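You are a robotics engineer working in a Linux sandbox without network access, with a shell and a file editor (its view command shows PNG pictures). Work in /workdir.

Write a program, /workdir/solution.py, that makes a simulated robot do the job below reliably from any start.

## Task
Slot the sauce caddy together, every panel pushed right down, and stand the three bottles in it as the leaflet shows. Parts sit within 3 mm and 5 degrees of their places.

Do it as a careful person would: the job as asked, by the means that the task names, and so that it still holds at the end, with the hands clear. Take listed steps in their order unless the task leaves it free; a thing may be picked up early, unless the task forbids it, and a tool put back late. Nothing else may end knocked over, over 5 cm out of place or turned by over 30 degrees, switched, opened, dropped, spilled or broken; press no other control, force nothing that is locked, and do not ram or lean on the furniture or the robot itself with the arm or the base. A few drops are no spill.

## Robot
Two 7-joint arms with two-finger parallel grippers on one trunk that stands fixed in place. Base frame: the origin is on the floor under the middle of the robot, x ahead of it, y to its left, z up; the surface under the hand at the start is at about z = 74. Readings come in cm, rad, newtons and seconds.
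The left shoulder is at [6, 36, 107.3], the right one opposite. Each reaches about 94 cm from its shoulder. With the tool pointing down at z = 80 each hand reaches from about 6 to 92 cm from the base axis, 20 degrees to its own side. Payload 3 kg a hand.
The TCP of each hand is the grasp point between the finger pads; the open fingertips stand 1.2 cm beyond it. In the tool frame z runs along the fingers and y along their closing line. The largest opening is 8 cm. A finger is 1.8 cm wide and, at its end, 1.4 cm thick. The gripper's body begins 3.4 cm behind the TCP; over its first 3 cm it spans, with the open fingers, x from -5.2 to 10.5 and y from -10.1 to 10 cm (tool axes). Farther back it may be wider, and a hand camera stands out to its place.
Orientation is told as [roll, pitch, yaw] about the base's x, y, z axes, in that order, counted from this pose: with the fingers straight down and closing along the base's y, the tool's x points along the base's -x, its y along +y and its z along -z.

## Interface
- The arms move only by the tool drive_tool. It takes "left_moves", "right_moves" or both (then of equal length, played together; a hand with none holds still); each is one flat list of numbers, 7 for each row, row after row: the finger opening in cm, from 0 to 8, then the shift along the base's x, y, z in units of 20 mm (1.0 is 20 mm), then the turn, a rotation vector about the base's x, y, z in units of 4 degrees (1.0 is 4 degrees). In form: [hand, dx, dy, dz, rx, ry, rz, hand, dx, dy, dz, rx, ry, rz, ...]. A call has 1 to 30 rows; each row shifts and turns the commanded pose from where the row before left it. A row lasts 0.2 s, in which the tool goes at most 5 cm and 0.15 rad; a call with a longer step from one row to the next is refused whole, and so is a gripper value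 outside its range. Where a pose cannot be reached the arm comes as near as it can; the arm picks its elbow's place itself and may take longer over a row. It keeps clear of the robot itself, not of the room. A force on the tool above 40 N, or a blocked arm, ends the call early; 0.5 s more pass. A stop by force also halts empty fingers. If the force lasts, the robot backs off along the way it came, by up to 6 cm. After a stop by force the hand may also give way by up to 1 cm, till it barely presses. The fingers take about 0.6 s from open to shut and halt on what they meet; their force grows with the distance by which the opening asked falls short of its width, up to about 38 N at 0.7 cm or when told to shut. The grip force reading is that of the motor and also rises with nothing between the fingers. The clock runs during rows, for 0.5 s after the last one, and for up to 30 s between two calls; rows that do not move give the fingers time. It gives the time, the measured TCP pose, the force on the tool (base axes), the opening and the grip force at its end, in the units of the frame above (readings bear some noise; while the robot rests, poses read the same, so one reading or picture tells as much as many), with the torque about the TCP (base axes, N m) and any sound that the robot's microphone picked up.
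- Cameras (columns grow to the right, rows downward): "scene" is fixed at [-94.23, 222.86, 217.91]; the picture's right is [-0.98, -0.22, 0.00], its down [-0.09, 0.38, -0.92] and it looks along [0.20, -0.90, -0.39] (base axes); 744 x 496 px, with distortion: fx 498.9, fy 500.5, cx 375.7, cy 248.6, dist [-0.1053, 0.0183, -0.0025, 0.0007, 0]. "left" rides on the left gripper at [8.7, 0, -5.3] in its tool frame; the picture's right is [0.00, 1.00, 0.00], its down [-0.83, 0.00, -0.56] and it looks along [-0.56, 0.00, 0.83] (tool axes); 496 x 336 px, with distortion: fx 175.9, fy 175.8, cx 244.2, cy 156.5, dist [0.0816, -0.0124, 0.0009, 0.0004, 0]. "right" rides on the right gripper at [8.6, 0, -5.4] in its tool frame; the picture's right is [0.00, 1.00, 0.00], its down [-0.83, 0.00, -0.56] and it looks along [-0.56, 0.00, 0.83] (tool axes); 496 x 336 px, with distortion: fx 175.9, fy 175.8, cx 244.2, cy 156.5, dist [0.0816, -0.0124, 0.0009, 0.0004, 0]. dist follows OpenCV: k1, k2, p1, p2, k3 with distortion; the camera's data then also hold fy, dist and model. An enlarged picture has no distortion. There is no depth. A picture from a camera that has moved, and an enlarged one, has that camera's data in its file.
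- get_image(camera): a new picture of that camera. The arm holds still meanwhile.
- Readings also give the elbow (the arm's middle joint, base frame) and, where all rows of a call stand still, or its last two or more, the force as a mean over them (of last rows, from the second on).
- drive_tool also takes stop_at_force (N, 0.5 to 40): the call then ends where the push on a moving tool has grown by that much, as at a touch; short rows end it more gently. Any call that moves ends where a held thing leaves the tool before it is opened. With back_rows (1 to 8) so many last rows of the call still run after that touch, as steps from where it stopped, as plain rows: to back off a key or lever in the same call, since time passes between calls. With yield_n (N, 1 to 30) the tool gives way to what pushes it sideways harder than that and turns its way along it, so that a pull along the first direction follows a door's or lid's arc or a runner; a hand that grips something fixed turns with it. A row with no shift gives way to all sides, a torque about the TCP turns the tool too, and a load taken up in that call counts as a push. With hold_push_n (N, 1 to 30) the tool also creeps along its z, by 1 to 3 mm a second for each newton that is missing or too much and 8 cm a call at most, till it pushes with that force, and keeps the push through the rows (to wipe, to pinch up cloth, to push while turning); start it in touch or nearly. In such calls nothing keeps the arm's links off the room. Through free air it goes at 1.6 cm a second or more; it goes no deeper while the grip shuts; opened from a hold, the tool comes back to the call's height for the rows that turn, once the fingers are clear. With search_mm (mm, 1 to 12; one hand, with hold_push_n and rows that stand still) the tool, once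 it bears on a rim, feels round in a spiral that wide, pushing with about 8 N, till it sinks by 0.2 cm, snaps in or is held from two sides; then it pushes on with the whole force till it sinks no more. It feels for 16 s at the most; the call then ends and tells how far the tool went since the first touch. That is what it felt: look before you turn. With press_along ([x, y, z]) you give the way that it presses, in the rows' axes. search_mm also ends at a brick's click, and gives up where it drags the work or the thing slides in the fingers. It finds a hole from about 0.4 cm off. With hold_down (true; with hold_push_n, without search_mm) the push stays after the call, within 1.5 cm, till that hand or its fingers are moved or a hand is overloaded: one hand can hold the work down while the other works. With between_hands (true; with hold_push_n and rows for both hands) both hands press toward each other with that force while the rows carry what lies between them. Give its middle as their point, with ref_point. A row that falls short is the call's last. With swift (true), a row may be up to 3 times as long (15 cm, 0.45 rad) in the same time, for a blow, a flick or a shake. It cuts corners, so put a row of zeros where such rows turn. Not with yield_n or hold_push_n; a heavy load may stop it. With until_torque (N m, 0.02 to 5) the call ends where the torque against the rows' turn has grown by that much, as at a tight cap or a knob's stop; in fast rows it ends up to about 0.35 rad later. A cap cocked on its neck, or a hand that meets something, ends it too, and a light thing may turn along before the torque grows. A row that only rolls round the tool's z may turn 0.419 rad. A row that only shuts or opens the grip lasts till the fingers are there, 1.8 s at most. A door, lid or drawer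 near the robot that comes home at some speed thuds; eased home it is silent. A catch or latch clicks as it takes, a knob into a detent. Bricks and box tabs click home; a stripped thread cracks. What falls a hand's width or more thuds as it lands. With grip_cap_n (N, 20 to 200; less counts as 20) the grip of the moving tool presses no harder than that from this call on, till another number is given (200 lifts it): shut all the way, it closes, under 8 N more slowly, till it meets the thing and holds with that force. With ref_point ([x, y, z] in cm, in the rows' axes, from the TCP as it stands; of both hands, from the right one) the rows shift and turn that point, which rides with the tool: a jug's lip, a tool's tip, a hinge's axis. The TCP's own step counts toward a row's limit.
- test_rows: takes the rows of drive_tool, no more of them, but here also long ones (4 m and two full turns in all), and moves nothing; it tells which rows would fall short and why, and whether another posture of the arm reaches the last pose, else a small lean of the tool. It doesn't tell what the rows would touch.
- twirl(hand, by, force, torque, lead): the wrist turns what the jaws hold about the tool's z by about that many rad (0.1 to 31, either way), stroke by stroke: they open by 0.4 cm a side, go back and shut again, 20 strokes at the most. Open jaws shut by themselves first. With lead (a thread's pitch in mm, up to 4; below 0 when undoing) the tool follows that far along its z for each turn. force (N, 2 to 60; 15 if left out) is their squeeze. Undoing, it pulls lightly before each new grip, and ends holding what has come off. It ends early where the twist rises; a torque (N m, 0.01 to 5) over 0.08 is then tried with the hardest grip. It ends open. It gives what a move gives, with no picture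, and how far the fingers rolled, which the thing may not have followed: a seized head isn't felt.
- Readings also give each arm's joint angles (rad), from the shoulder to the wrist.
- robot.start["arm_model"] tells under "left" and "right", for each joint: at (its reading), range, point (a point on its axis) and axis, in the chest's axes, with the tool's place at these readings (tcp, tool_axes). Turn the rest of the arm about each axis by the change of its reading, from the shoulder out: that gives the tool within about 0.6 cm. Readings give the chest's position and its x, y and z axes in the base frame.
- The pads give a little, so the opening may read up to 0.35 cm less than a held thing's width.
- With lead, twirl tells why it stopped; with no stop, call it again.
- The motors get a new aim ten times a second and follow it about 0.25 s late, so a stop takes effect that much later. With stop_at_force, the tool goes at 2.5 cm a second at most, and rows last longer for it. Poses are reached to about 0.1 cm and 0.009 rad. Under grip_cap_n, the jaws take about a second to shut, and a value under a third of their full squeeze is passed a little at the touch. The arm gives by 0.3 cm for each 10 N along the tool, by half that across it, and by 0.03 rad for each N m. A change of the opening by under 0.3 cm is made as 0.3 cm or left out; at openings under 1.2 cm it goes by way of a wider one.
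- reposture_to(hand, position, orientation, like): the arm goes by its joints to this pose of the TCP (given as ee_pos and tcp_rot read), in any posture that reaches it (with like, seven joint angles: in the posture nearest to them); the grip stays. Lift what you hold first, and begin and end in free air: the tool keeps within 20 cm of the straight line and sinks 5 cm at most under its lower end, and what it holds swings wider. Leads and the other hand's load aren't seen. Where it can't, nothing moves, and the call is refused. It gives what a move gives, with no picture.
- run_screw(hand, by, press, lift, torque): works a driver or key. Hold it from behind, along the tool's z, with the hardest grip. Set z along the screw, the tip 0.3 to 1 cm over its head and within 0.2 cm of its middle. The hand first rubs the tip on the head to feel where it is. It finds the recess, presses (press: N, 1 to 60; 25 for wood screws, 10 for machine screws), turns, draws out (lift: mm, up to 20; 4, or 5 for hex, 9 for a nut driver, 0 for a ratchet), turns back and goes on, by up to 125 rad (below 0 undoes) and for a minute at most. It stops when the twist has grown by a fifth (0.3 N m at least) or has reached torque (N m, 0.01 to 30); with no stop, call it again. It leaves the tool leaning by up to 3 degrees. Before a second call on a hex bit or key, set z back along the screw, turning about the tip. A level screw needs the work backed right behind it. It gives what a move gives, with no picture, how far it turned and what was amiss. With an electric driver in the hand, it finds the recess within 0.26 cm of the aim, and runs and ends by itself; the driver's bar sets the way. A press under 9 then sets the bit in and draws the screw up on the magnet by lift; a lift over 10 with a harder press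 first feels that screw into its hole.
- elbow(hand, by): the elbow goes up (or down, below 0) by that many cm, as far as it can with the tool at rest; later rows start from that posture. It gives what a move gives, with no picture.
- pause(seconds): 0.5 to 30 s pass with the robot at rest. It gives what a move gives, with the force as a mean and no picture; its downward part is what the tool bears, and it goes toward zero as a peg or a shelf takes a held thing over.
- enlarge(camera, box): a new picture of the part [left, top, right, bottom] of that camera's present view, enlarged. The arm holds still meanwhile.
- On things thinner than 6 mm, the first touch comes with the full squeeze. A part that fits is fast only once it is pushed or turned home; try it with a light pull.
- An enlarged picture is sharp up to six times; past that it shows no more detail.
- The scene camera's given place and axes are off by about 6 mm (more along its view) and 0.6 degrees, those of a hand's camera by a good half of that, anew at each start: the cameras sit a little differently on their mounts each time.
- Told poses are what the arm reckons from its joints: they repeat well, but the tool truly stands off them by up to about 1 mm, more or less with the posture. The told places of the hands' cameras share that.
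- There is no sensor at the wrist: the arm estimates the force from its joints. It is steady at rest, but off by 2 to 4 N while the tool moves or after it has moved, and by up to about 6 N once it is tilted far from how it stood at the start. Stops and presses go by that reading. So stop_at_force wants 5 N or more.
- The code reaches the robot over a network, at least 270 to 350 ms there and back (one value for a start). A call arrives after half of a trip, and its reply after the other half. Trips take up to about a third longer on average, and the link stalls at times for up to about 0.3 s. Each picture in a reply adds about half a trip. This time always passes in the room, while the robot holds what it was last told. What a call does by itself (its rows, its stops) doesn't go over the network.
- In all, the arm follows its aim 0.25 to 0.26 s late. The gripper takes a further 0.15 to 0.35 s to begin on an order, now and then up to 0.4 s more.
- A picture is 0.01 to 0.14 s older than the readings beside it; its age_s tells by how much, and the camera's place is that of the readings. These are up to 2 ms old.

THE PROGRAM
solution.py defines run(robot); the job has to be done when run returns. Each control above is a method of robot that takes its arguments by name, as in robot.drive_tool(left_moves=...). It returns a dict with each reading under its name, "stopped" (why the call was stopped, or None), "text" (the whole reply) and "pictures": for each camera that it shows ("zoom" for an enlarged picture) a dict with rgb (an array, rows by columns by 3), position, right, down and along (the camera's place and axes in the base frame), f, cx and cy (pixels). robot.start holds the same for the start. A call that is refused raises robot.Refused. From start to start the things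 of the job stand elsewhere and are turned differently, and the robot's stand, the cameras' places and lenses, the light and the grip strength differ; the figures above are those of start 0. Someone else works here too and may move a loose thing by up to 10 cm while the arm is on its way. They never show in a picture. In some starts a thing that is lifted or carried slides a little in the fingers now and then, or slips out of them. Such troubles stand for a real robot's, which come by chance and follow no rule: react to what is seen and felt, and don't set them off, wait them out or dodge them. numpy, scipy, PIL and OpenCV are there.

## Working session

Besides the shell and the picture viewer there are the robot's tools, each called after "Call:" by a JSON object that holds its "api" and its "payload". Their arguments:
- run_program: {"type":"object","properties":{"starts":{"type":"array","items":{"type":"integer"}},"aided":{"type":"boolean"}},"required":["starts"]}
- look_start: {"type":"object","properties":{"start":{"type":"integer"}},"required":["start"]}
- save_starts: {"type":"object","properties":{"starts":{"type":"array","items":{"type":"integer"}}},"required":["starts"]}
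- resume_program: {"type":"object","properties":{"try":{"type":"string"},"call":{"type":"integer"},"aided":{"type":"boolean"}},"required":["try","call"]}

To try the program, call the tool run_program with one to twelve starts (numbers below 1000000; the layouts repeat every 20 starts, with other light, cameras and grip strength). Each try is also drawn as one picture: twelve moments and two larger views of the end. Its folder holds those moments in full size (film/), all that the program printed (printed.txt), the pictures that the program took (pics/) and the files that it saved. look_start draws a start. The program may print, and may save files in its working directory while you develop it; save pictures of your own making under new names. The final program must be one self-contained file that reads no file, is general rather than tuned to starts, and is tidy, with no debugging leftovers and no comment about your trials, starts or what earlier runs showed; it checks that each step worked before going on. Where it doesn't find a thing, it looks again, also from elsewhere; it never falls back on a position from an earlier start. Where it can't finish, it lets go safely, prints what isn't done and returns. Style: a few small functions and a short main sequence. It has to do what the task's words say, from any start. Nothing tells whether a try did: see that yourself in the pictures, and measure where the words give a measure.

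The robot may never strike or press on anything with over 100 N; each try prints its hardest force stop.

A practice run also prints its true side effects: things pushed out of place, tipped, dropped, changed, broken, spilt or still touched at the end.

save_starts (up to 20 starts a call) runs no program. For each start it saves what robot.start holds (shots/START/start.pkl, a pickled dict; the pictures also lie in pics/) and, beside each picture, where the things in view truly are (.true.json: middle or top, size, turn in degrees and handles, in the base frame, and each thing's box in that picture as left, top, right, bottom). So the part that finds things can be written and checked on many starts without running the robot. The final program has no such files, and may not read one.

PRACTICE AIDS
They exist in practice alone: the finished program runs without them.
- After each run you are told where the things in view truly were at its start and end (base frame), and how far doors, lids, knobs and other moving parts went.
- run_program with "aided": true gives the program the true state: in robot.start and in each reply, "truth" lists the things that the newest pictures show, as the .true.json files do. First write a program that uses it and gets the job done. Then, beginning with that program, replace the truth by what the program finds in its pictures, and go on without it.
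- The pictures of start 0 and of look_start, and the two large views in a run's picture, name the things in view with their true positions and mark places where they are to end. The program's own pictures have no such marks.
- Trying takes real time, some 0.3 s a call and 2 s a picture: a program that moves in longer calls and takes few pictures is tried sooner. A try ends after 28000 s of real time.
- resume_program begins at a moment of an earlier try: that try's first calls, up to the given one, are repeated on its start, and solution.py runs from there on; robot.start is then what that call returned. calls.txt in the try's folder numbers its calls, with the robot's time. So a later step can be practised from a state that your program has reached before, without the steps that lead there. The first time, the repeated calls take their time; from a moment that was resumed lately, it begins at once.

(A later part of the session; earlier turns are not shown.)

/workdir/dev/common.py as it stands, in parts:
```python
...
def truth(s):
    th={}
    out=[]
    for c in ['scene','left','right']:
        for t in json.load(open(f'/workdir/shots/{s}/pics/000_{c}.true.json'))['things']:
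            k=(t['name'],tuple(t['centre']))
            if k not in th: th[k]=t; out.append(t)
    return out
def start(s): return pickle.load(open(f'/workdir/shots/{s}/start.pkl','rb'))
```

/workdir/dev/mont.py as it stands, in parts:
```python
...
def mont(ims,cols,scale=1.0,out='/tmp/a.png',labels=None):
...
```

View /tmp/a.png

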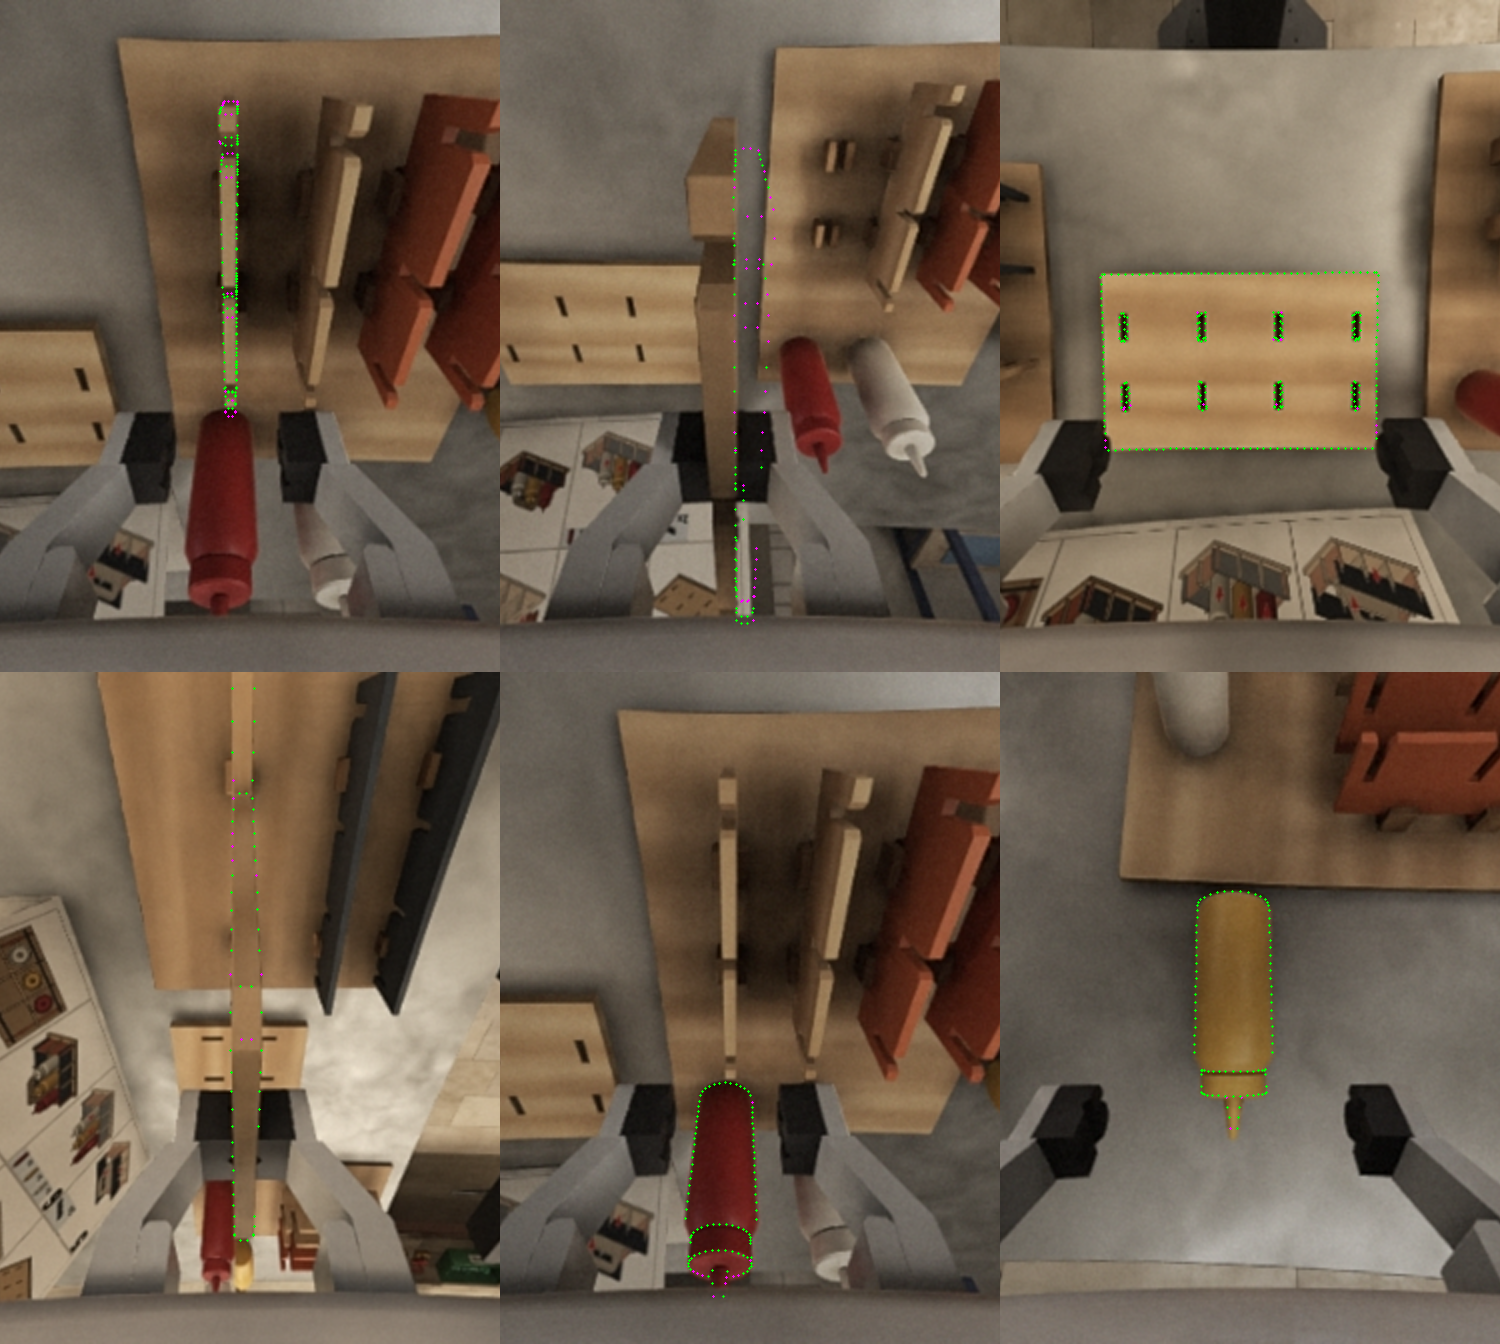

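```bash
cd /workdir; ls; ls src dev runs; cat src/a_geometry.py; cat src/b_view.py
```

```text
dev
pics
runs
shots
solution.py
src
start0
dev:
__pycache__
cal1.py
common.py
geo.py
mont.py
t1.py
xlib.py

runs:
002_start1
003_start0
004_start3
005_start3
006_start3
007_start3
008_start3
009_start3
010_start3
011_start5
011_start8

src:
a_geometry.py
b_view.py
"""Slot the sauce caddy together and stand the three bottles in it.

Lengths are in cm, angles in degrees, poses are 4 x 4 matrices. A hand's frame has its origin at
the TCP, z pointing back into the wrist, y along the closing line and the camera on its -x side.
A panel's frame has x along it and z up from the edge it stands on; a bottle's z is its axis.
"""
import itertools

import cv2
import numpy as np
from numpy.linalg import inv, norm
from scipy.optimize import least_squares
from scipy.spatial.transform import Rotation


# ---------------------------------------------------------------- poses and shapes

def pose(x=0.0, y=0.0, z=0.0, yaw=0.0, pitch=0.0, roll=0.0):
    return poses(np.array([[x, y, z, yaw, pitch, roll]], float))[0]


def poses(rows):
    """One pose for each row of x, y, z, yaw, pitch, roll."""
    out = np.tile(np.eye(4), (len(rows), 1, 1))
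    out[:, :3, :3] = Rotation.from_euler("ZYX", rows[:, 3:], degrees=True).as_matrix()
    out[:, :3, 3] = rows[:, :3]
    return out


def apply(T, points):
    return np.asarray(points) @ np.swapaxes(T[..., :3, :3], -1, -2) + T[..., None, :3, 3]


def heading(T):
    return np.degrees(np.arctan2(T[1, 0], T[0, 0]))


def raised(T, by):
    return pose(z=by) @ T


def along(outline, spacing):
    """Points spread over the sides of a closed outline, and the sides' directions there."""
    points, directions = [], []
    for a, b in zip(outline, np.roll(outline, -1, axis=0)):
        n = max(1, int(norm(b - a) / spacing))
        points += [a + (b - a) * (i + 0.5) / n for i in range(n)]
        directions += [(b - a) / norm(b - a)] * n
    return np.array(points), np.array(directions)


class Plate:
    """A flat outline with a thickness. axes names the outline's two axes, then the third."""

    CELL, BORDER = 0.05, 3.0

    def __init__(self, outline, thickness, axes=(0, 2, 1), holes=()):
        self.loops = [np.array(loop, float) for loop in (outline, *holes)]
        self.half, self.axes = thickness / 2, list(axes)
        self.low = self.loops[0].min(0) - self.BORDER
        self.high = self.loops[0].max(0) + self.BORDER
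        inside = np.zeros(((self.high - self.low)[::-1] / self.CELL).astype(int) + 2, np.uint8)
        cv2.fillPoly(inside, [np.rint((p - self.low) / self.CELL).astype(int) for p in self.loops], 1)
        out, into = (cv2.distanceTransform(m, cv2.DIST_L2, 5) for m in (1 - inside, inside))
        self.field = (out - np.maximum(into - 1, 0)) * self.CELL

    def solid(self, flat, third):
        """Coordinates in the outline's plane and across it, as points of the part's frame."""
        return np.c_[flat, np.broadcast_to(third, len(flat))][:, np.argsort(self.axes)]

    def flat_distance(self, flat):
        near = np.clip(flat, self.low, self.high)
        i = np.rint((near - self.low) / self.CELL).astype(int)
        return self.field[i[..., 1], i[..., 0]] + norm(flat - near, axis=-1)

    def distance(self, points):
        """Signed distance from the surface, below zero inside."""
        a = self.flat_distance(points[..., self.axes[:2]])
        b = np.abs(points[..., self.axes[2]]) - self.half
        return np.where((a > 0) & (b > 0), np.hypot(a, b), np.maximum(a, b))

    def edges(self, eye):
        """Points on the part's edges, and the edges' directions there."""
        points, directions = [], []
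        for loop in self.loops:
            flat, direction = along(loop, 0.6)
            for side in (-1, 1):
                points += [self.solid(flat, side * self.half), self.solid(loop, side * self.half / 3)]
                directions += [self.solid(direction, 0), self.solid(0 * loop, 1)]
        return np.vstack(points), np.vstack(directions)

    def filling(self, spacing):
        """A grid of points through the whole part."""
        low, high = self.low + self.BORDER, self.high - self.BORDER
        flat = np.array(list(itertools.product(*map(np.arange, low, high, [spacing] * 2))))
        flat = np.vstack([flat[self.flat_distance(flat) < 0], self.loops[0], along(self.loops[0], spacing)[0]])
        layers = np.linspace(-self.half, self.half, int(2 * self.half / spacing) + 2)
        return np.vstack([self.solid(flat, layer) for layer in layers])


class Round(Plate):
    """An outline that is mirrored about z, turned about that axis."""

    def __init__(self, outline, rims):
        super().__init__(outline, 0)
        self.rims = rims

    def distance(self, points):
        return self.flat_distance(np.stack([norm(points[..., :2], axis=-1), points[..., 2]], -1))

    def edges(self, eye):
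        flat, direction = along(self.loops[0], 0.5)
        flat, direction = (a[np.abs(direction[:, 1]) > 0.9] for a in (flat, direction))
        r, slope = np.abs(flat[:, 0]), direction[:, 0] / direction[:, 1] * np.sign(flat[:, 0])
        cosine = np.clip((r + slope * (eye[2] - flat[:, 1])) / max(norm(eye[:2]), 0.01), -1, 1)
        turn = np.arctan2(eye[1], eye[0]) + np.sign(flat[:, 0]) * np.arccos(cosine)
        spoke = np.c_[np.cos(turn), np.sin(turn)]
        points = [np.c_[spoke * r[:, None], flat[:, 1]]]
        directions = [np.c_[spoke * slope[:, None], np.ones(len(r))]]
        turn = np.radians(np.arange(0, 360, 12))
        for radius, height in self.rims:
            points.append(np.c_[radius * np.cos(turn), radius * np.sin(turn), height + 0 * turn])
            directions.append(np.c_[-np.sin(turn), np.cos(turn), 0 * turn])
        return np.vstack(points), np.vstack(directions)


def rectangle(u0, u1, v0, v1):
    return [(u0, v0), (u1, v0), (u1, v1), (u0, v1)]


def mirrored(half):
    return half + [(-u, v) for u, v in reversed(half) if u]


def slot(u, mouth):
    """The corners of a bevelled slot that runs from the edge at height mouth to half height."""
    bevel = mouth + 0.3 * np.sign(PANEL_HEIGHT / 2 - mouth)
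    side = [(0.64, mouth), (0.34, bevel), (0.34, PANEL_HEIGHT / 2)]
    return [(u - du, v) for du, v in side] + [(u + du, v) for du, v in reversed(side)]


# ---------------------------------------------------------------- the kit and the hands

PANEL_HEIGHT, TAB, FLOOR_THICKNESS, BOARD_THICKNESS = 5.6, 1.1, 1.4, 0.9
CAP_GRIP = 12.1
MORTISES = np.array([(x, y) for x in (-10.2, -3.4, 3.4, 10.2) for y in (-3.1, 3.1)])

FLOOR = Plate(rectangle(-12, 12, -7.8, 7.8), FLOOR_THICKNESS, (0, 1, 2),
              [rectangle(x - 0.34, x + 0.34, y - 1.24, y + 1.24) for x, y in MORTISES])
CROSS = Plate(mirrored([(1.9, 0), (1.9, -0.85), (2.15, -TAB), (4.05, -TAB), (4.3, -0.85), (4.3, 0),
                        (7.5, 0), (7.5, 5.6), *slot(6.2, 5.6)[::-1], *slot(0, 5.6)[:2:-1]]), 0.6)
LONG_FOOT = [*slot(3.4, 0), *slot(10.2, 0), (11.6, 0), (11.6, 5.6)]
RAIL = Plate(mirrored(LONG_FOOT), 0.6)
HANDLE = Plate(mirrored(LONG_FOOT + [(7.5, 5.6), (5.0, 12.6), (4.2, 13.2)]), 0.6,
               holes=[mirrored([(3.2, 8.8), (3.75, 9.35), (3.75, 10.6), (3.2, 11.15)])])
BOTTLE = Round(mirrored([(2.1, 0), (2.4, 0.4), (2.4, 10.1), (1.95, 10.8), (1.95, 12.2), (0.5, 12.2),
                         (0.15, 14.5)]), rims=[(2.35, 0.3), (1.95, 10.9), (1.95, 12.2)])

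FINGER = Plate([(0, -1.2), (1.0, -1.2), (1.5, -0.5), (1.6, 0.8), (2.7, 2.4), (2.7, 3.6), (1.0, 3.6),
                (0.9, 1.6), (0, 1.0)], 2.0, (1, 2, 0))
PALM = [Plate(mirrored([(1.7, 3.4), (2.4, 5.0), (2.8, 7.0), (2.8, 10.5)]), 20.4),
        Plate(rectangle(2.8, 5.2, 3.7, 8.1), 3.2),
        Plate(rectangle(-5.5, 5.5, 10.5, 26), 11)]
CAMERA = Plate([(-9.2, 4.4), (-7.2, 5.8), (-2.8, 8.4), (-2.8, 9.6), (-9.2, 8.3), (-11.2, 6.8)], 3.2)


def fingers(hand, opening):
    """The two fingers of a hand at this pose, as pairs of shape and pose."""
    return [(FINGER, hand @ pose(yaw=turn) @ pose(y=opening / 2)) for turn in (0, 180)]


def distance(solids, points):
    """Distance of the points from the nearest of the solids (pairs of shape and pose)."""
    return np.min([shape.distance(apply(inv(T), points)) for shape, T in solids], axis=0)


# ---------------------------------------------------------------- pictures and fitting

class View:
    """One picture of a hand's camera."""

    def __init__(self, picture, arm):
        self.arm, self.opening = arm, arm.width
        self.told = np.eye(4)
        self.told[:3] = np.column_stack([picture[k] for k in ("right", "down", "along", "position")])
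        self.mount = inv(arm.measured) @ self.told
        self.focal = np.array([picture["f"], picture.get("fy", picture["f"])])
        self.centre = np.array([picture["cx"], picture["cy"]]) - 0.5
        self.dist = picture.get("dist", np.zeros(5))
        self.log = np.log(cv2.GaussianBlur(picture["rgb"].astype(np.float32), (0, 0), 0.8) + 15)

    @property
    def camera(self):
        return self.told @ self.arm.camera_error

    @property
    def hand(self):
        return self.told @ inv(self.arm.mount)

    def project(self, points, camera=None):
        """Pixel positions; those of points far outside the view are set to lie off the picture."""
        local = apply(inv(self.camera if camera is None else camera), points)
        depth = np.maximum(local[..., 2], 0.01)
        x, y = np.clip(local[..., 0] / depth, -2, 2), np.clip(local[..., 1] / depth, -1.4, 1.4)
        k1, k2, p1, p2, k3 = self.dist
        r2 = x * x + y * y
        gain = 1 + r2 * (k1 + r2 * (k2 + r2 * k3)) + 2 * (p1 * y + p2 * x)
        return np.stack([x * gain + p2 * r2, y * gain + p1 * r2], -1) * self.focal + self.centre

    def within(self, pixels):
        return np.all((pixels > 3) & (pixels < np.array(self.log.shape[1::-1]) - 4), axis=-1)

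    def sample(self, pixels, image=None):
        """The picture's values at a two-dimensional array of pixel positions."""
        return cv2.remap(self.log if image is None else image, pixels.astype(np.float32), None,
                         cv2.INTER_LINEAR, borderMode=cv2.BORDER_REPLICATE)

    def sees(self, points, solids):
        """Which points lie in the picture and are hidden by neither the solids nor the hand."""
        rays = self.camera[:3, 3] - points
        length = norm(rays, axis=1, keepdims=True)
        steps = np.minimum(np.r_[0.12, 0.25:20:0.35], length - 1) / length
        path = points[:, None] + rays[:, None] * steps[..., None]
        clear = distance(solids, path).min(1) > -0.02 if solids else True
        hand = fingers(self.hand, self.opening) + [(PALM[0], self.hand)]
        path = self.camera[:3, 3] - rays[:, None] * (np.minimum(np.arange(5, 13, 0.4), length - 0.2) / length)[..., None]
        return self.within(self.project(points)) & clear & (distance(hand, path).min(1) > 0.05)


class Outline:
    """The edges that a view should show of a shape at a pose, and those found across them."""

    def __init__(self, view, shape, T, solids, reach):
        points, directions = shape.edges(apply(inv(T), view.camera[:3, 3])[0])
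        points, directions = apply(T, points), directions @ T[:3, :3].T
        seen = view.sees(points, solids + [(shape, T)])
        self.view, self.points, self.reach = view, points[seen], reach
        self.pixels = view.project(self.points)
        tangent = view.project(self.points + 0.01 * directions[seen]) - self.pixels
        tangent /= norm(tangent, axis=1, keepdims=True) + 1e-9
        self.normals = tangent[:, ::-1] * [1, -1]
        self.strength = np.zeros((0, 2 * reach + 1))
        if seen.any():
            across = self.pixels[:, None] + self.normals[:, None] * np.arange(-reach - 1, reach + 2)[:, None]
            strip = np.mean([view.sample(across + t * tangent[:, None]) for t in (-1.5, 0, 1.5)], axis=0)
            self.strength = norm(strip[:, 2:] - strip[:, :-2], axis=2)

    def shifts(self, motions):
        """How many pixels each edge point goes across its edge under each rigid motion."""
        return ((self.view.project(apply(motions, self.points)) - self.pixels) * self.normals).sum(-1)

    def peaks(self):
        """For each step across the edges, a weight from 0 to 1 for a picture edge being there."""
        s = np.pad(self.strength, ((0, 0), (1, 1)), mode="edge")
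        crest = (self.strength > s[:, :-2]) & (self.strength > s[:, 2:])
        return crest * self.strength ** 2 / (self.strength ** 2 + EDGE_CONTRAST ** 2)

    def support(self, motions, blur):
        """How well the picture's edges bear out each motion."""
        steps = np.arange(-self.reach, self.reach + 1)
        near = np.exp(-0.5 * ((steps[:, None] - steps) / blur) ** 2)
        spread = (self.peaks()[:, None] * near).max(2)
        index = np.clip(np.rint(self.shifts(motions)).astype(int) + self.reach, 0, 2 * self.reach)
        spread[:, [0, -1]] = 0
        return spread[np.arange(len(spread)), index].sum(1)

    def offsets(self):
        """Offset in pixels of the likeliest picture edge at each point, and its weight."""
        steps = np.arange(-self.reach, self.reach + 1)
        weights = self.peaks() * np.exp(-0.5 * (steps / 2.0) ** 2)
        rows, best = np.arange(len(weights)), np.clip(weights.argmax(1), 1, 2 * self.reach - 1)
        a, b, c = (self.strength[rows, best + i] for i in (-1, 0, 1))
        return steps[best] + np.clip((c - a) / (2 * np.maximum(2 * b - a - c, 1e-6)), -1, 1), weights[rows, best]


EDGE_CONTRAST = 0.06


def fit(views, shape, T, spread, solids=(), frame=None):
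    """Move a shape from T, by up to spread in the axes of frame, till its edges match the views.

    Returns the pose and the share of the expected edges that the pictures show.
    """
    frame = T if frame is None else frame
    spread, solids = np.array(spread, float), list(solids)
    rng = np.random.default_rng(0)
    for scale, reach, blur in ((1.0, 40, 2.5), (0.3, 14, 1.3)):
        outlines = [Outline(view, shape, T, solids, reach) for view in views]
        motions = frame @ poses(rng.uniform(-scale, scale, (2500, 6)) * spread * rng.uniform(0.2, 1, (2500, 1)) ** 0.5) @ inv(frame)
        best = motions[np.argmax(sum(o.support(motions, blur) for o in outlines))]
        T, frame = best @ T, best @ frame
    for _ in range(4):
        outlines = [Outline(view, shape, T, solids, 4) for view in views]
        offsets, weights = np.hstack([o.offsets() for o in outlines])
        if len(offsets) < 12:
            return T, 0.0
        probes = frame @ poses(np.diag(spread) * 0.01) @ inv(frame)
        slopes = np.hstack([o.shifts(probes) for o in outlines]).T * 100
        step = least_squares(lambda q: np.r_[weights * (slopes @ q - offsets), 2 * q], np.zeros(6),
                             loss="cauchy", f_scale=0.5).x
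        motion = frame @ pose(*step * spread) @ inv(frame)
        T, frame = motion @ T, motion @ frame
    return T, float(np.mean(weights * (np.abs(slopes @ step - offsets) < 1.2)))
```

```bash
cd /workdir; cat dev/xlib.py dev/t1.py dev/cal1.py dev/mont.py dev/common.py dev/geo.py
```

```text
import numpy as np, pickle
from scipy.spatial.transform import Rotation as Rot
R0=np.diag([-1.,1,-1])
def E(r): return r if isinstance(r,Rot) else Rot.from_euler('xyz',np.radians(r))
class X:
    def __init__(s,robot):
        s.r=robot; s.st=dict(robot.start); s.log=[]; s.g={h:robot.start[h+'_grip_width'] if robot.start[h+'_gripper_force']<5 else 0. for h in('left','right')}
        s.g={h:min(8.,v) for h,v in s.g.items()}
        s.f=open("log.txt","w"); s.cmd={h:s.pose(h) for h in s.g}; s.watch=None; s.quiet=False
    def p(s,*a): print(*a,file=s.f,flush=True)
    def note(s,r): s.st.update({k:v for k,v in r.items() if k!='pictures'})
    def pose(s,h): return np.array(s.st[h+'_ee_pos']), Rot.from_euler('xyz',s.st[h+'_tcp_rot'])
    def things(s,name): 
        t=s.st.get('truth'); t=t['things'] if isinstance(t,dict) else t
        return [a for a in t if a['name'].startswith(name)]
    def show(s,h,tag=''):
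        if s.quiet: return
        st=s.st; w=''
        if s.watch: w=' '.join('%s y%s t%s'%(a['centre'],a['yaw'],a['tilt']) for n in s.watch for a in s.things(n) if np.linalg.norm(np.array(a['centre'])-st[h+'_ee_pos'])<16)
        s.p(tag,h[0],st['clock'],st[h+'_ee_pos'],np.round(np.degrees(st[h+'_tcp_rot']),2),'F',st[h+'_wrist_force'],'w',st[h+'_grip_width'],st[h+'_gripper_force'],'STOP' if st["stopped"] else '',w)
    def go(s,h,p,r=None,g=None,step=3,extra=0,tag='go',**kw):
        if g is not None: s.g[h]=g
        p0,r0=s.cmd[h]; d=np.array(p)-p0
        r=r0 if r is None else E(r)
        rv=(r*r0.inv()).as_rotvec()
        n=int(max(1,np.ceil(np.linalg.norm(d)/step),np.ceil(np.linalg.norm(rv)/.13)))
        rows=[float(x) for x in ([s.g[h]]+list(d/2/n)+list(np.degrees(rv)/4/n))]*n+[s.g[h],0,0,0,0,0,0]*extra
        res=s.r.drive_tool(**{h+'_moves':rows},**kw)
        s.note(res); s.cmd[h]=(np.array(p,float),r)
        if res['stopped'] or 'hold_push_n' in kw: s.cmd[h]=s.pose(h)
        s.show(h,tag); return res
    def grip(s,h,g,n=4,**kw):
        s.g[h]=g
        res=s.r.drive_tool(**{h+'_moves':[g,0,0,0,0,0,0]*n},**kw); s.note(res); s.show(h,'grip'); return res
    def pic(s,h,box=None,tag=''):
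        r=s.r.get_image(camera=h) if box is None else s.r.enlarge(camera=h,box=[int(b) for b in box])
        s.note(r)
        p=dict(list(r['pictures'].values())[0]); p['tag']=tag; p['hand']=h; p['st']={k:v for k,v in s.st.items() if k not in('text','arm_model')}; p['truth']=r.get('truth')
        s.log.append(p); return p
    def save(s,name='log.pkl'): pickle.dump(s.log,open(name,'wb'))
import pickle,sys,time
exec(open('../src/a_geometry.py').read()+open('../src/b_view.py').read())
from mont import mont
np.set_printoptions(precision=2,suppress=True,linewidth=200)
class FA:
    def __init__(s,p):
        h=p['hand']; st=p['st']; s.width=st[h+'_grip_width']; s.measured=pose(*st[h+'_ee_pos'],*np.degrees(st[h+'_tcp_rot'])[::-1])
        s.camera_error=np.eye(4); s.mount=pose(-8.65,0,5.35,90,0,145.8)
def six(T): return np.r_[T[:3,3],Rotation.from_matrix(T[:3,:3]).as_euler('ZYX',degrees=True)]
def draw(v,rgb,shape,T,solids=(),z=2):
    im=cv2.resize(rgb,None,fx=z,fy=z,interpolation=cv2.INTER_CUBIC)
    o=Outline(v,shape,T,list(solids),4); off,w=o.offsets()
    for p,a,b in zip(o.pixels,off,w):
        cv2.circle(im,tuple(np.rint((p+.5)*z-.5).astype(int)),1,(0,255,0) if b>.4 and abs(a)<1.2 else (255,0,255),-1)
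    return im
if __name__=='__main__':
  A=pickle.load(open('../runs/004_start3/log.pkl','rb'));B=pickle.load(open('../runs/005_start3/log.pkl','rb'));C=pickle.load(open('../runs/010_start3/log.pkl','rb'))
  ims=[]
  for p,shape,T,sp,hand in((A[4],CROSS,pose(51.6,20.3,76,2),(1,1,.2,4,0,0),0),(A[11],CROSS,pose(0,0,-4.3),(1,.15,1,.7,8,0),1),(A[0],FLOOR,pose(66,-1.5,74.7,-88),(1,1,.2,4,0,0),0),
      (B[2],HANDLE,pose(0,0,-12.6),(1,.15,1,.7,8,0),1),(A[4],BOTTLE,pose(68.2,19.6,74.9),(1,1,.5,0,0,0),0),(C[0],BOTTLE,pose(65.2,41.5,76.4,90,90),(.3,1,1,0,0,5),0)):
    v=View(p,FA(p)); t=time.time()
    if hand: T=v.hand@T
    T,q=fit([v],shape,T,sp,frame=v.hand if hand else None)
    print(six(inv(v.hand)@T if hand else T),q,time.time()-t)
    ims.append(draw(v,p['rgb'],shape,T)[:,250:750])
  mont(ims,3)
import pickle,sys,numpy as np,cv2
from geo import *
from scipy.spatial.transform import Rotation as Rot
from scipy.optimize import least_squares
SL=np.array([[x,y] for x in(-10.2,-3.4,3.4,10.2) for y in(-3.1,3.1)])
def slots(p,c,s=20):
    xs=np.arange(-18,18,1/s); X,Y=np.meshgrid(xs+c[0],xs+c[1]); P=np.dstack([X,Y,X*0+75.4])
    m=project(p,P).astype(np.float32)
    g=cv2.remap(p['rgb'][...,:2].mean(2).astype(np.float32),m[...,0],m[...,1],cv2.INTER_LINEAR,borderValue=0)
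    g=cv2.GaussianBlur(g,(0,0),1)
    bg=cv2.morphologyEx(g,cv2.MORPH_CLOSE,np.ones((31,31)))
    d=1-g/(bg+1)
    n,l,st,ce=cv2.connectedComponentsWithStats((d>.33).astype(np.uint8))
    out=[]
    for i in range(1,n):
        if 1<st[i,4]/s/s<2.8:
            near=cv2.dilate((l==i).astype(np.uint8),np.ones((7,7)))>0
            w=np.clip(d[near]-.15,0,.35); out.append((P[near]*w[:,None]).sum(0)/w.sum())
    return np.array(out)
def load(f):
    L=pickle.load(open(f,'rb')); t=L[0]['truth']; t=t['things'] if isinstance(t,dict) else t
    F=[a for a in t if a['name']=='caddy floor'][0]; c=np.array(F['centre']); a=np.radians(F['yaw'])
    W=SL@np.array([[np.cos(a),np.sin(a)],[-np.sin(a),np.cos(a)]])+c[:2]
    for p in L:
        S=slots(p,c); D=np.linalg.norm(W[:,None]-S[None,:,:2],axis=2); ok=D.min(1)<1.2
        p['M']=SL[ok]; p['uv']=project(p,S[D.argmin(1)[ok]])
    return L,c,a
NOM=Rot.from_euler('xyz',[145.8,0,90],degrees=True).as_matrix()
def cam(p,q,mode):
    C=np.stack([p['right'],p['down'],p['along']],1); o=p['position']
    h=p['hand']; R=Rot.from_euler('xyz',p['st'][h+'_tcp_rot']).as_matrix()
    C2=R@NOM; o2=p['st'][h+'_ee_pos']+R@[-8.65,0,5.35]
    if mode=='ee': C,o=C2,o2
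    if mode=='avg': C,o=(C+C2)/2,(o+o2)/2
    o=o+C@(NOM.T@q[:3]); C=C@NOM.T@Rot.from_rotvec(q[3:6]).as_matrix()@NOM
    return dict(p,position=o,right=C[:,0],down=C[:,1],along=C[:,2])
def res(q,V,mode):
    r=[]
    for p in V:
        a=q[9]; W=np.c_[p['M']@np.array([[np.cos(a),np.sin(a)],[-np.sin(a),np.cos(a)]])+q[6:8],np.full(len(p['M']),q[8])]
        r.append((project(cam(p,q,mode),W)-p['uv'])/p['f']*30)
    return r
if __name__=='__main__':
  np.set_printoptions(precision=3,suppress=True,linewidth=200)
  for f in sys.argv[1:]:
    L,c,a=load(f)
    for h in('left','right'):
        V=[p for p in L if p['hand']==h and p['tag']!='plain']
        for mode in('cam','ee','avg'):
            s=least_squares(lambda q:np.concatenate(res(q,V,mode)).ravel(),np.r_[np.zeros(6),c[:2],75.4,a]); q=s.x
            print(h,mode,q[:3],np.degrees(q[3:6]),q[6:9],round(np.degrees(q[9]),2),'rms',np.sqrt(np.mean(s.fun**2)).round(3))
            if mode=='cam':
                r=res(q,V,mode); print('   mean',np.array([x.mean(0) for x in r]).T.round(2).tolist(),'scatter',np.mean([x.std(0) for x in r]).round(3))
                print('   plain',[x.mean(0) for x in res(q,[p for p in L if p['hand']==h and p['tag']=='plain'],mode)])
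import sys,pickle,cv2,numpy as np
def mont(ims,cols,scale=1.0,out='/tmp/a.png',labels=None):
    ims=[cv2.resize(i,None,fx=scale,fy=scale,interpolation=cv2.INTER_CUBIC if scale>1 else cv2.INTER_AREA) for i in ims]
    H=max(i.shape[0] for i in ims);W=max(i.shape[1] for i in ims)
    rows=(len(ims)+cols-1)//cols
    M=np.zeros((rows*H,cols*W,3),np.uint8)
    for k,i in enumerate(ims):
        r,c=divmod(k,cols); M[r*H:r*H+i.shape[0],c*W:c*W+i.shape[1]]=i
        if labels: cv2.putText(M,str(labels[k]),(c*W+3,r*H+14),cv2.FONT_HERSHEY_SIMPLEX,.45,(0,255,0),1)
    cv2.imwrite(out,M[:,:,::-1])
if __name__=='__main__':
    L=pickle.load(open(sys.argv[1],'rb'))
    idx=eval(sys.argv[2]) if len(sys.argv)>2 and sys.argv[2]!='-' else range(len(L))
    cols=int(sys.argv[3]) if len(sys.argv)>3 else 3
    sc=float(sys.argv[4]) if len(sys.argv)>4 else 1
    mont([L[i]['rgb'] for i in idx],cols,sc,labels=['%d %s'%(i,L[i].get('tag','')) for i in idx])
import json,pickle,numpy as np,cv2
def truth(s):
    th={}
    out=[]
    for c in ['scene','left','right']:
        for t in json.load(open(f'/workdir/shots/{s}/pics/000_{c}.true.json'))['things']:
            k=(t['name'],tuple(t['centre']))
            if k not in th: th[k]=t; out.append(t)
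    return out
def start(s): return pickle.load(open(f'/workdir/shots/{s}/start.pkl','rb'))
import numpy as np,cv2
def project(p,P):
    P=np.asarray(P,float); d=P-p['position']
    z=d@p['along']; x=d@p['right']/z; y=d@p['down']/z
    if 'dist' in p:
        k1,k2,p1,p2,k3=p['dist']; r2=x*x+y*y; k=1+k1*r2+k2*r2*r2+k3*r2**3
        x,y=x*k+2*p1*x*y+p2*(r2+2*x*x), y*k+p1*(r2+2*y*y)+2*p2*x*y
    return np.stack([p['f']*x+p['cx'],p.get('fy',p['f'])*y+p['cy']],-1)
def rect(p,o,u,v,ur,vr,s,grid=True):
    us=np.arange(ur[0],ur[1],1/s); vs=np.arange(vr[1],vr[0],-1/s)
    U,V=np.meshgrid(us,vs)
    P=np.array(o,float)+U[...,None]*np.array(u,float)+V[...,None]*np.array(v,float)
    m=project(p,P).astype(np.float32)
    im=cv2.remap(p['rgb'],m[...,0],m[...,1],cv2.INTER_CUBIC)
    if grid:
        for a in range(int(np.ceil(ur[0])),int(ur[1])+1):
            for b in range(int(np.ceil(vr[0])),int(vr[1])+1):
                c=(int(round((a-ur[0])*s)),int(round((vr[1]-b)*s)))
                cv2.circle(im,c,1 if (a%5 or b%5) else 3,(0,255,255),-1)
    return im
```

View /workdir/start0/pics/000_scene.png

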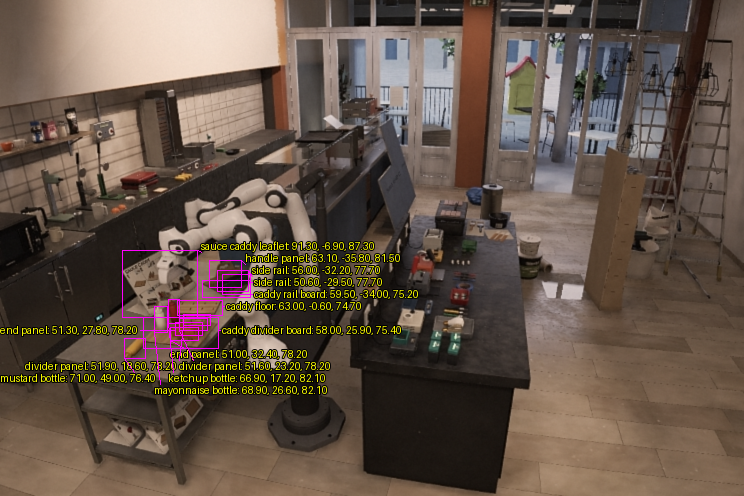

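```bash
cd /workdir; python3 - <<'E'
import pickle,sys
sys.path.insert(0,'dev')
from common import *
from mont import mont
ims=[];lab=[]
for s in (0,1,4,7,9,12):
    st=start(s)
    for h in('left','right'):
        ims.append(st['pictures'][h]['rgb']); lab.append('%d %s'%(s,h))
mont(ims,4,0.9,labels=lab)
for s in range(20):
    st=start(s); T=truth(s)
    def f(n): return ' '.join('(%.0f,%.0f,%.0f|%.0f)'%(*t['centre'],t['yaw']) for t in T if t['name'].startswith(n))
    print(s,'L',st['left_ee_pos'],'R',st['right_ee_pos'],'F',f('caddy floor'),'D',f('divider')[:17],'K',f('ketch'),'Mu',f('must'),'Ma',f('mayo'),'H',f('handle'),'Lf',f('sauce'))
print(truth(0)[0])
E
```

```text
0 L [49.4, 33.02, 108.91] R [66.04, -15.19, 107.3] F (63,-1,75|14) D (52,23,78|-86) (5 K (67,17,82|51) Mu (71,49,76|5) Ma (69,27,82|-86) H (63,-36,82|-117) Lf (91,-7,87|-97)
1 L [62.6, 29.66, 104.5] R [57.33, -25.1, 101.63] F (58,-10,75|-92) D (46,17,78|-94) (4 K (62,8,82|97) Mu (60,26,82|-82) Ma (64,18,82|-94) H (62,-39,82|-85) Lf (88,-5,87|-101)
2 L [39.74, 37.31, 103.06] R [40.71, -5.09, 105.18] F (60,9,75|-2) D (47,32,78|-89) (4 K (64,24,82|-99) Mu (52,56,76|-176) Ma (64,35,82|-89) H (61,-27,82|-94) Lf 
3 L [60.94, 29.52, 106.65] R [59.29, -21.31, 98.41] F (66,-2,75|-90) D (51,24,78|-90) (5 K (69,19,82|-90) Mu (65,48,76|2) Ma (69,27,82|-90) H (66,-31,82|-90) Lf (90,-7,87|-87)
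4 L [56.49, 27.98, 101.7] R [64.32, -14.0, 98.61] F (54,-6,75|-91) D (44,22,78|-96) (4 K (64,14,82|85) Mu (66,31,82|158) Ma (65,22,82|27) H (56,-38,82|-96) Lf (84,-12,87|-93)
5 L [59.01, 36.44, 103.46] R [55.95, -10.34, 106.88] F (58,-1,75|-177) D (52,34,78|-92) (5 K (73,27,82|-56) Mu (65,43,82|-159) Ma (70,36,82|-92) H (71,-30,82|-89) Lf 
6 L [49.49, 25.61, 98.82] R [57.66, -19.43, 100.86] F (70,-5,75|-178) D (56,24,78|-97) (5 K (71,15,82|54) Mu (73,35,82|89) Ma (74,24,82|-97) H (71,-32,82|-101) Lf (95,-14,87|-93)
7 L [52.35, 28.69, 101.81] R [65.03, -21.54, 98.06] F (64,-1,75|-116) D (51,26,78|-86) (5 K (66,19,82|-76) Mu (67,41,82|-22) Ma (69,30,82|-86) H (65,-31,82|-85) Lf (93,-7,87|-85)
8 L [42.9, 29.23, 99.87] R [54.47, -11.04, 98.76] F (58,3,75|-82) D (48,32,78|-88) (4 K (66,27,82|-88) Mu (68,45,82|-93) Ma (65,35,82|-88) H (63,-27,82|-93) Lf (88,3,87|-101)
9 L [47.45, 37.47, 106.99] R [48.0, -7.29, 101.2] F (58,6,75|-90) D (49,31,78|-91) (4 K (65,22,82|8) Mu (62,43,82|-156) Ma (67,33,82|-91) H (63,-21,82|-91) Lf (86,5,87|-90)
10 L [42.05, 40.29, 107.39] R [51.84, -10.38, 102.69] F (63,6,75|-92) D (51,31,78|-90) (5 K (64,24,82|35) Mu (64,45,82|42) Ma (68,34,82|-90) H (66,-22,82|-85) Lf 
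11 L [62.39, 29.19, 98.25] R [61.98, -13.78, 107.92] F (60,-5,75|-89) D (48,22,78|-93) (4 K (61,13,82|-49) Mu (69,34,82|147) Ma (66,23,82|-93) H (61,-37,82|-105) Lf (87,-3,87|-97)
12 L [47.14, 35.14, 105.92] R [48.28, -5.3, 102.25] F (53,6,75|-88) D (44,31,78|-88) (4 K (58,24,82|111) Mu (54,55,76|-178) Ma (61,34,82|-88) H (56,-21,82|-89) Lf (85,9,87|-89)
13 L [52.26, 25.8, 108.0] R [55.21, -21.1, 98.89] F (55,-4,75|87) D (44,22,78|-90) (4 K (58,16,82|-122) Mu (55,46,76|1) Ma (61,24,82|-90) H (53,-36,82|-114) Lf (79,-4,87|-93)
14 L [46.05, 25.38, 101.84] R [55.36, -14.05, 104.29] F (58,-0,75|176) D (48,25,78|-91) (4 K (65,17,82|143) Mu (70,39,82|-172) Ma (65,28,82|-91) H (61,-28,82|-93) Lf 
15 L [49.62, 22.01, 98.58] R [56.45, -11.92, 105.51] F (59,-6,75|-100) D (48,22,78|-90) (4 K (62,14,82|-47) Mu (80,41,76|-61) Ma (66,24,82|-90) H (63,-36,82|-89) Lf (88,-4,87|-89)
16 L [49.56, 16.43, 101.02] R [55.79, -28.43, 101.19] F (50,-14,75|-99) D (37,11,78|-88) (3 K (58,4,82|178) Mu (69,26,76|92) Ma (54,14,82|-88) H (50,-42,82|-90) Lf (75,-14,87|-91)
17 L [48.29, 25.29, 103.56] R [50.93, -19.25, 105.28] F (54,-12,75|-13) D (48,24,78|-91) (4 K (65,15,82|26) Mu (68,34,82|80) Ma (66,26,82|-91) H (66,-40,82|-86) Lf 
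18 L [58.92, 25.74, 100.59] R [47.71, -26.31, 107.4] F (69,-16,75|-86) D (56,12,78|-92) (5 K (78,6,82|-91) Mu (74,24,82|-13) Ma (73,14,82|-92) H (71,-47,82|-94) Lf 
19 L [59.53, 31.6, 99.17] R [60.92, -20.31, 98.87] F (58,-12,75|-78) D (48,16,78|-86) (4 K (66,12,82|-86) Mu (63,28,82|-66) Ma (65,19,82|-86) H (61,-40,82|-86) Lf (86,-9,87|-89)
{'name': 'caddy floor', 'centre': [63.0, -0.6, 74.7], 'size': [24.0, 15.6, 1.4], 'yaw': 14.0, 'tilt': 0, 'foot_top_z': [74.0, 75.4], 'box': [177, 300, 222, 315]}
```

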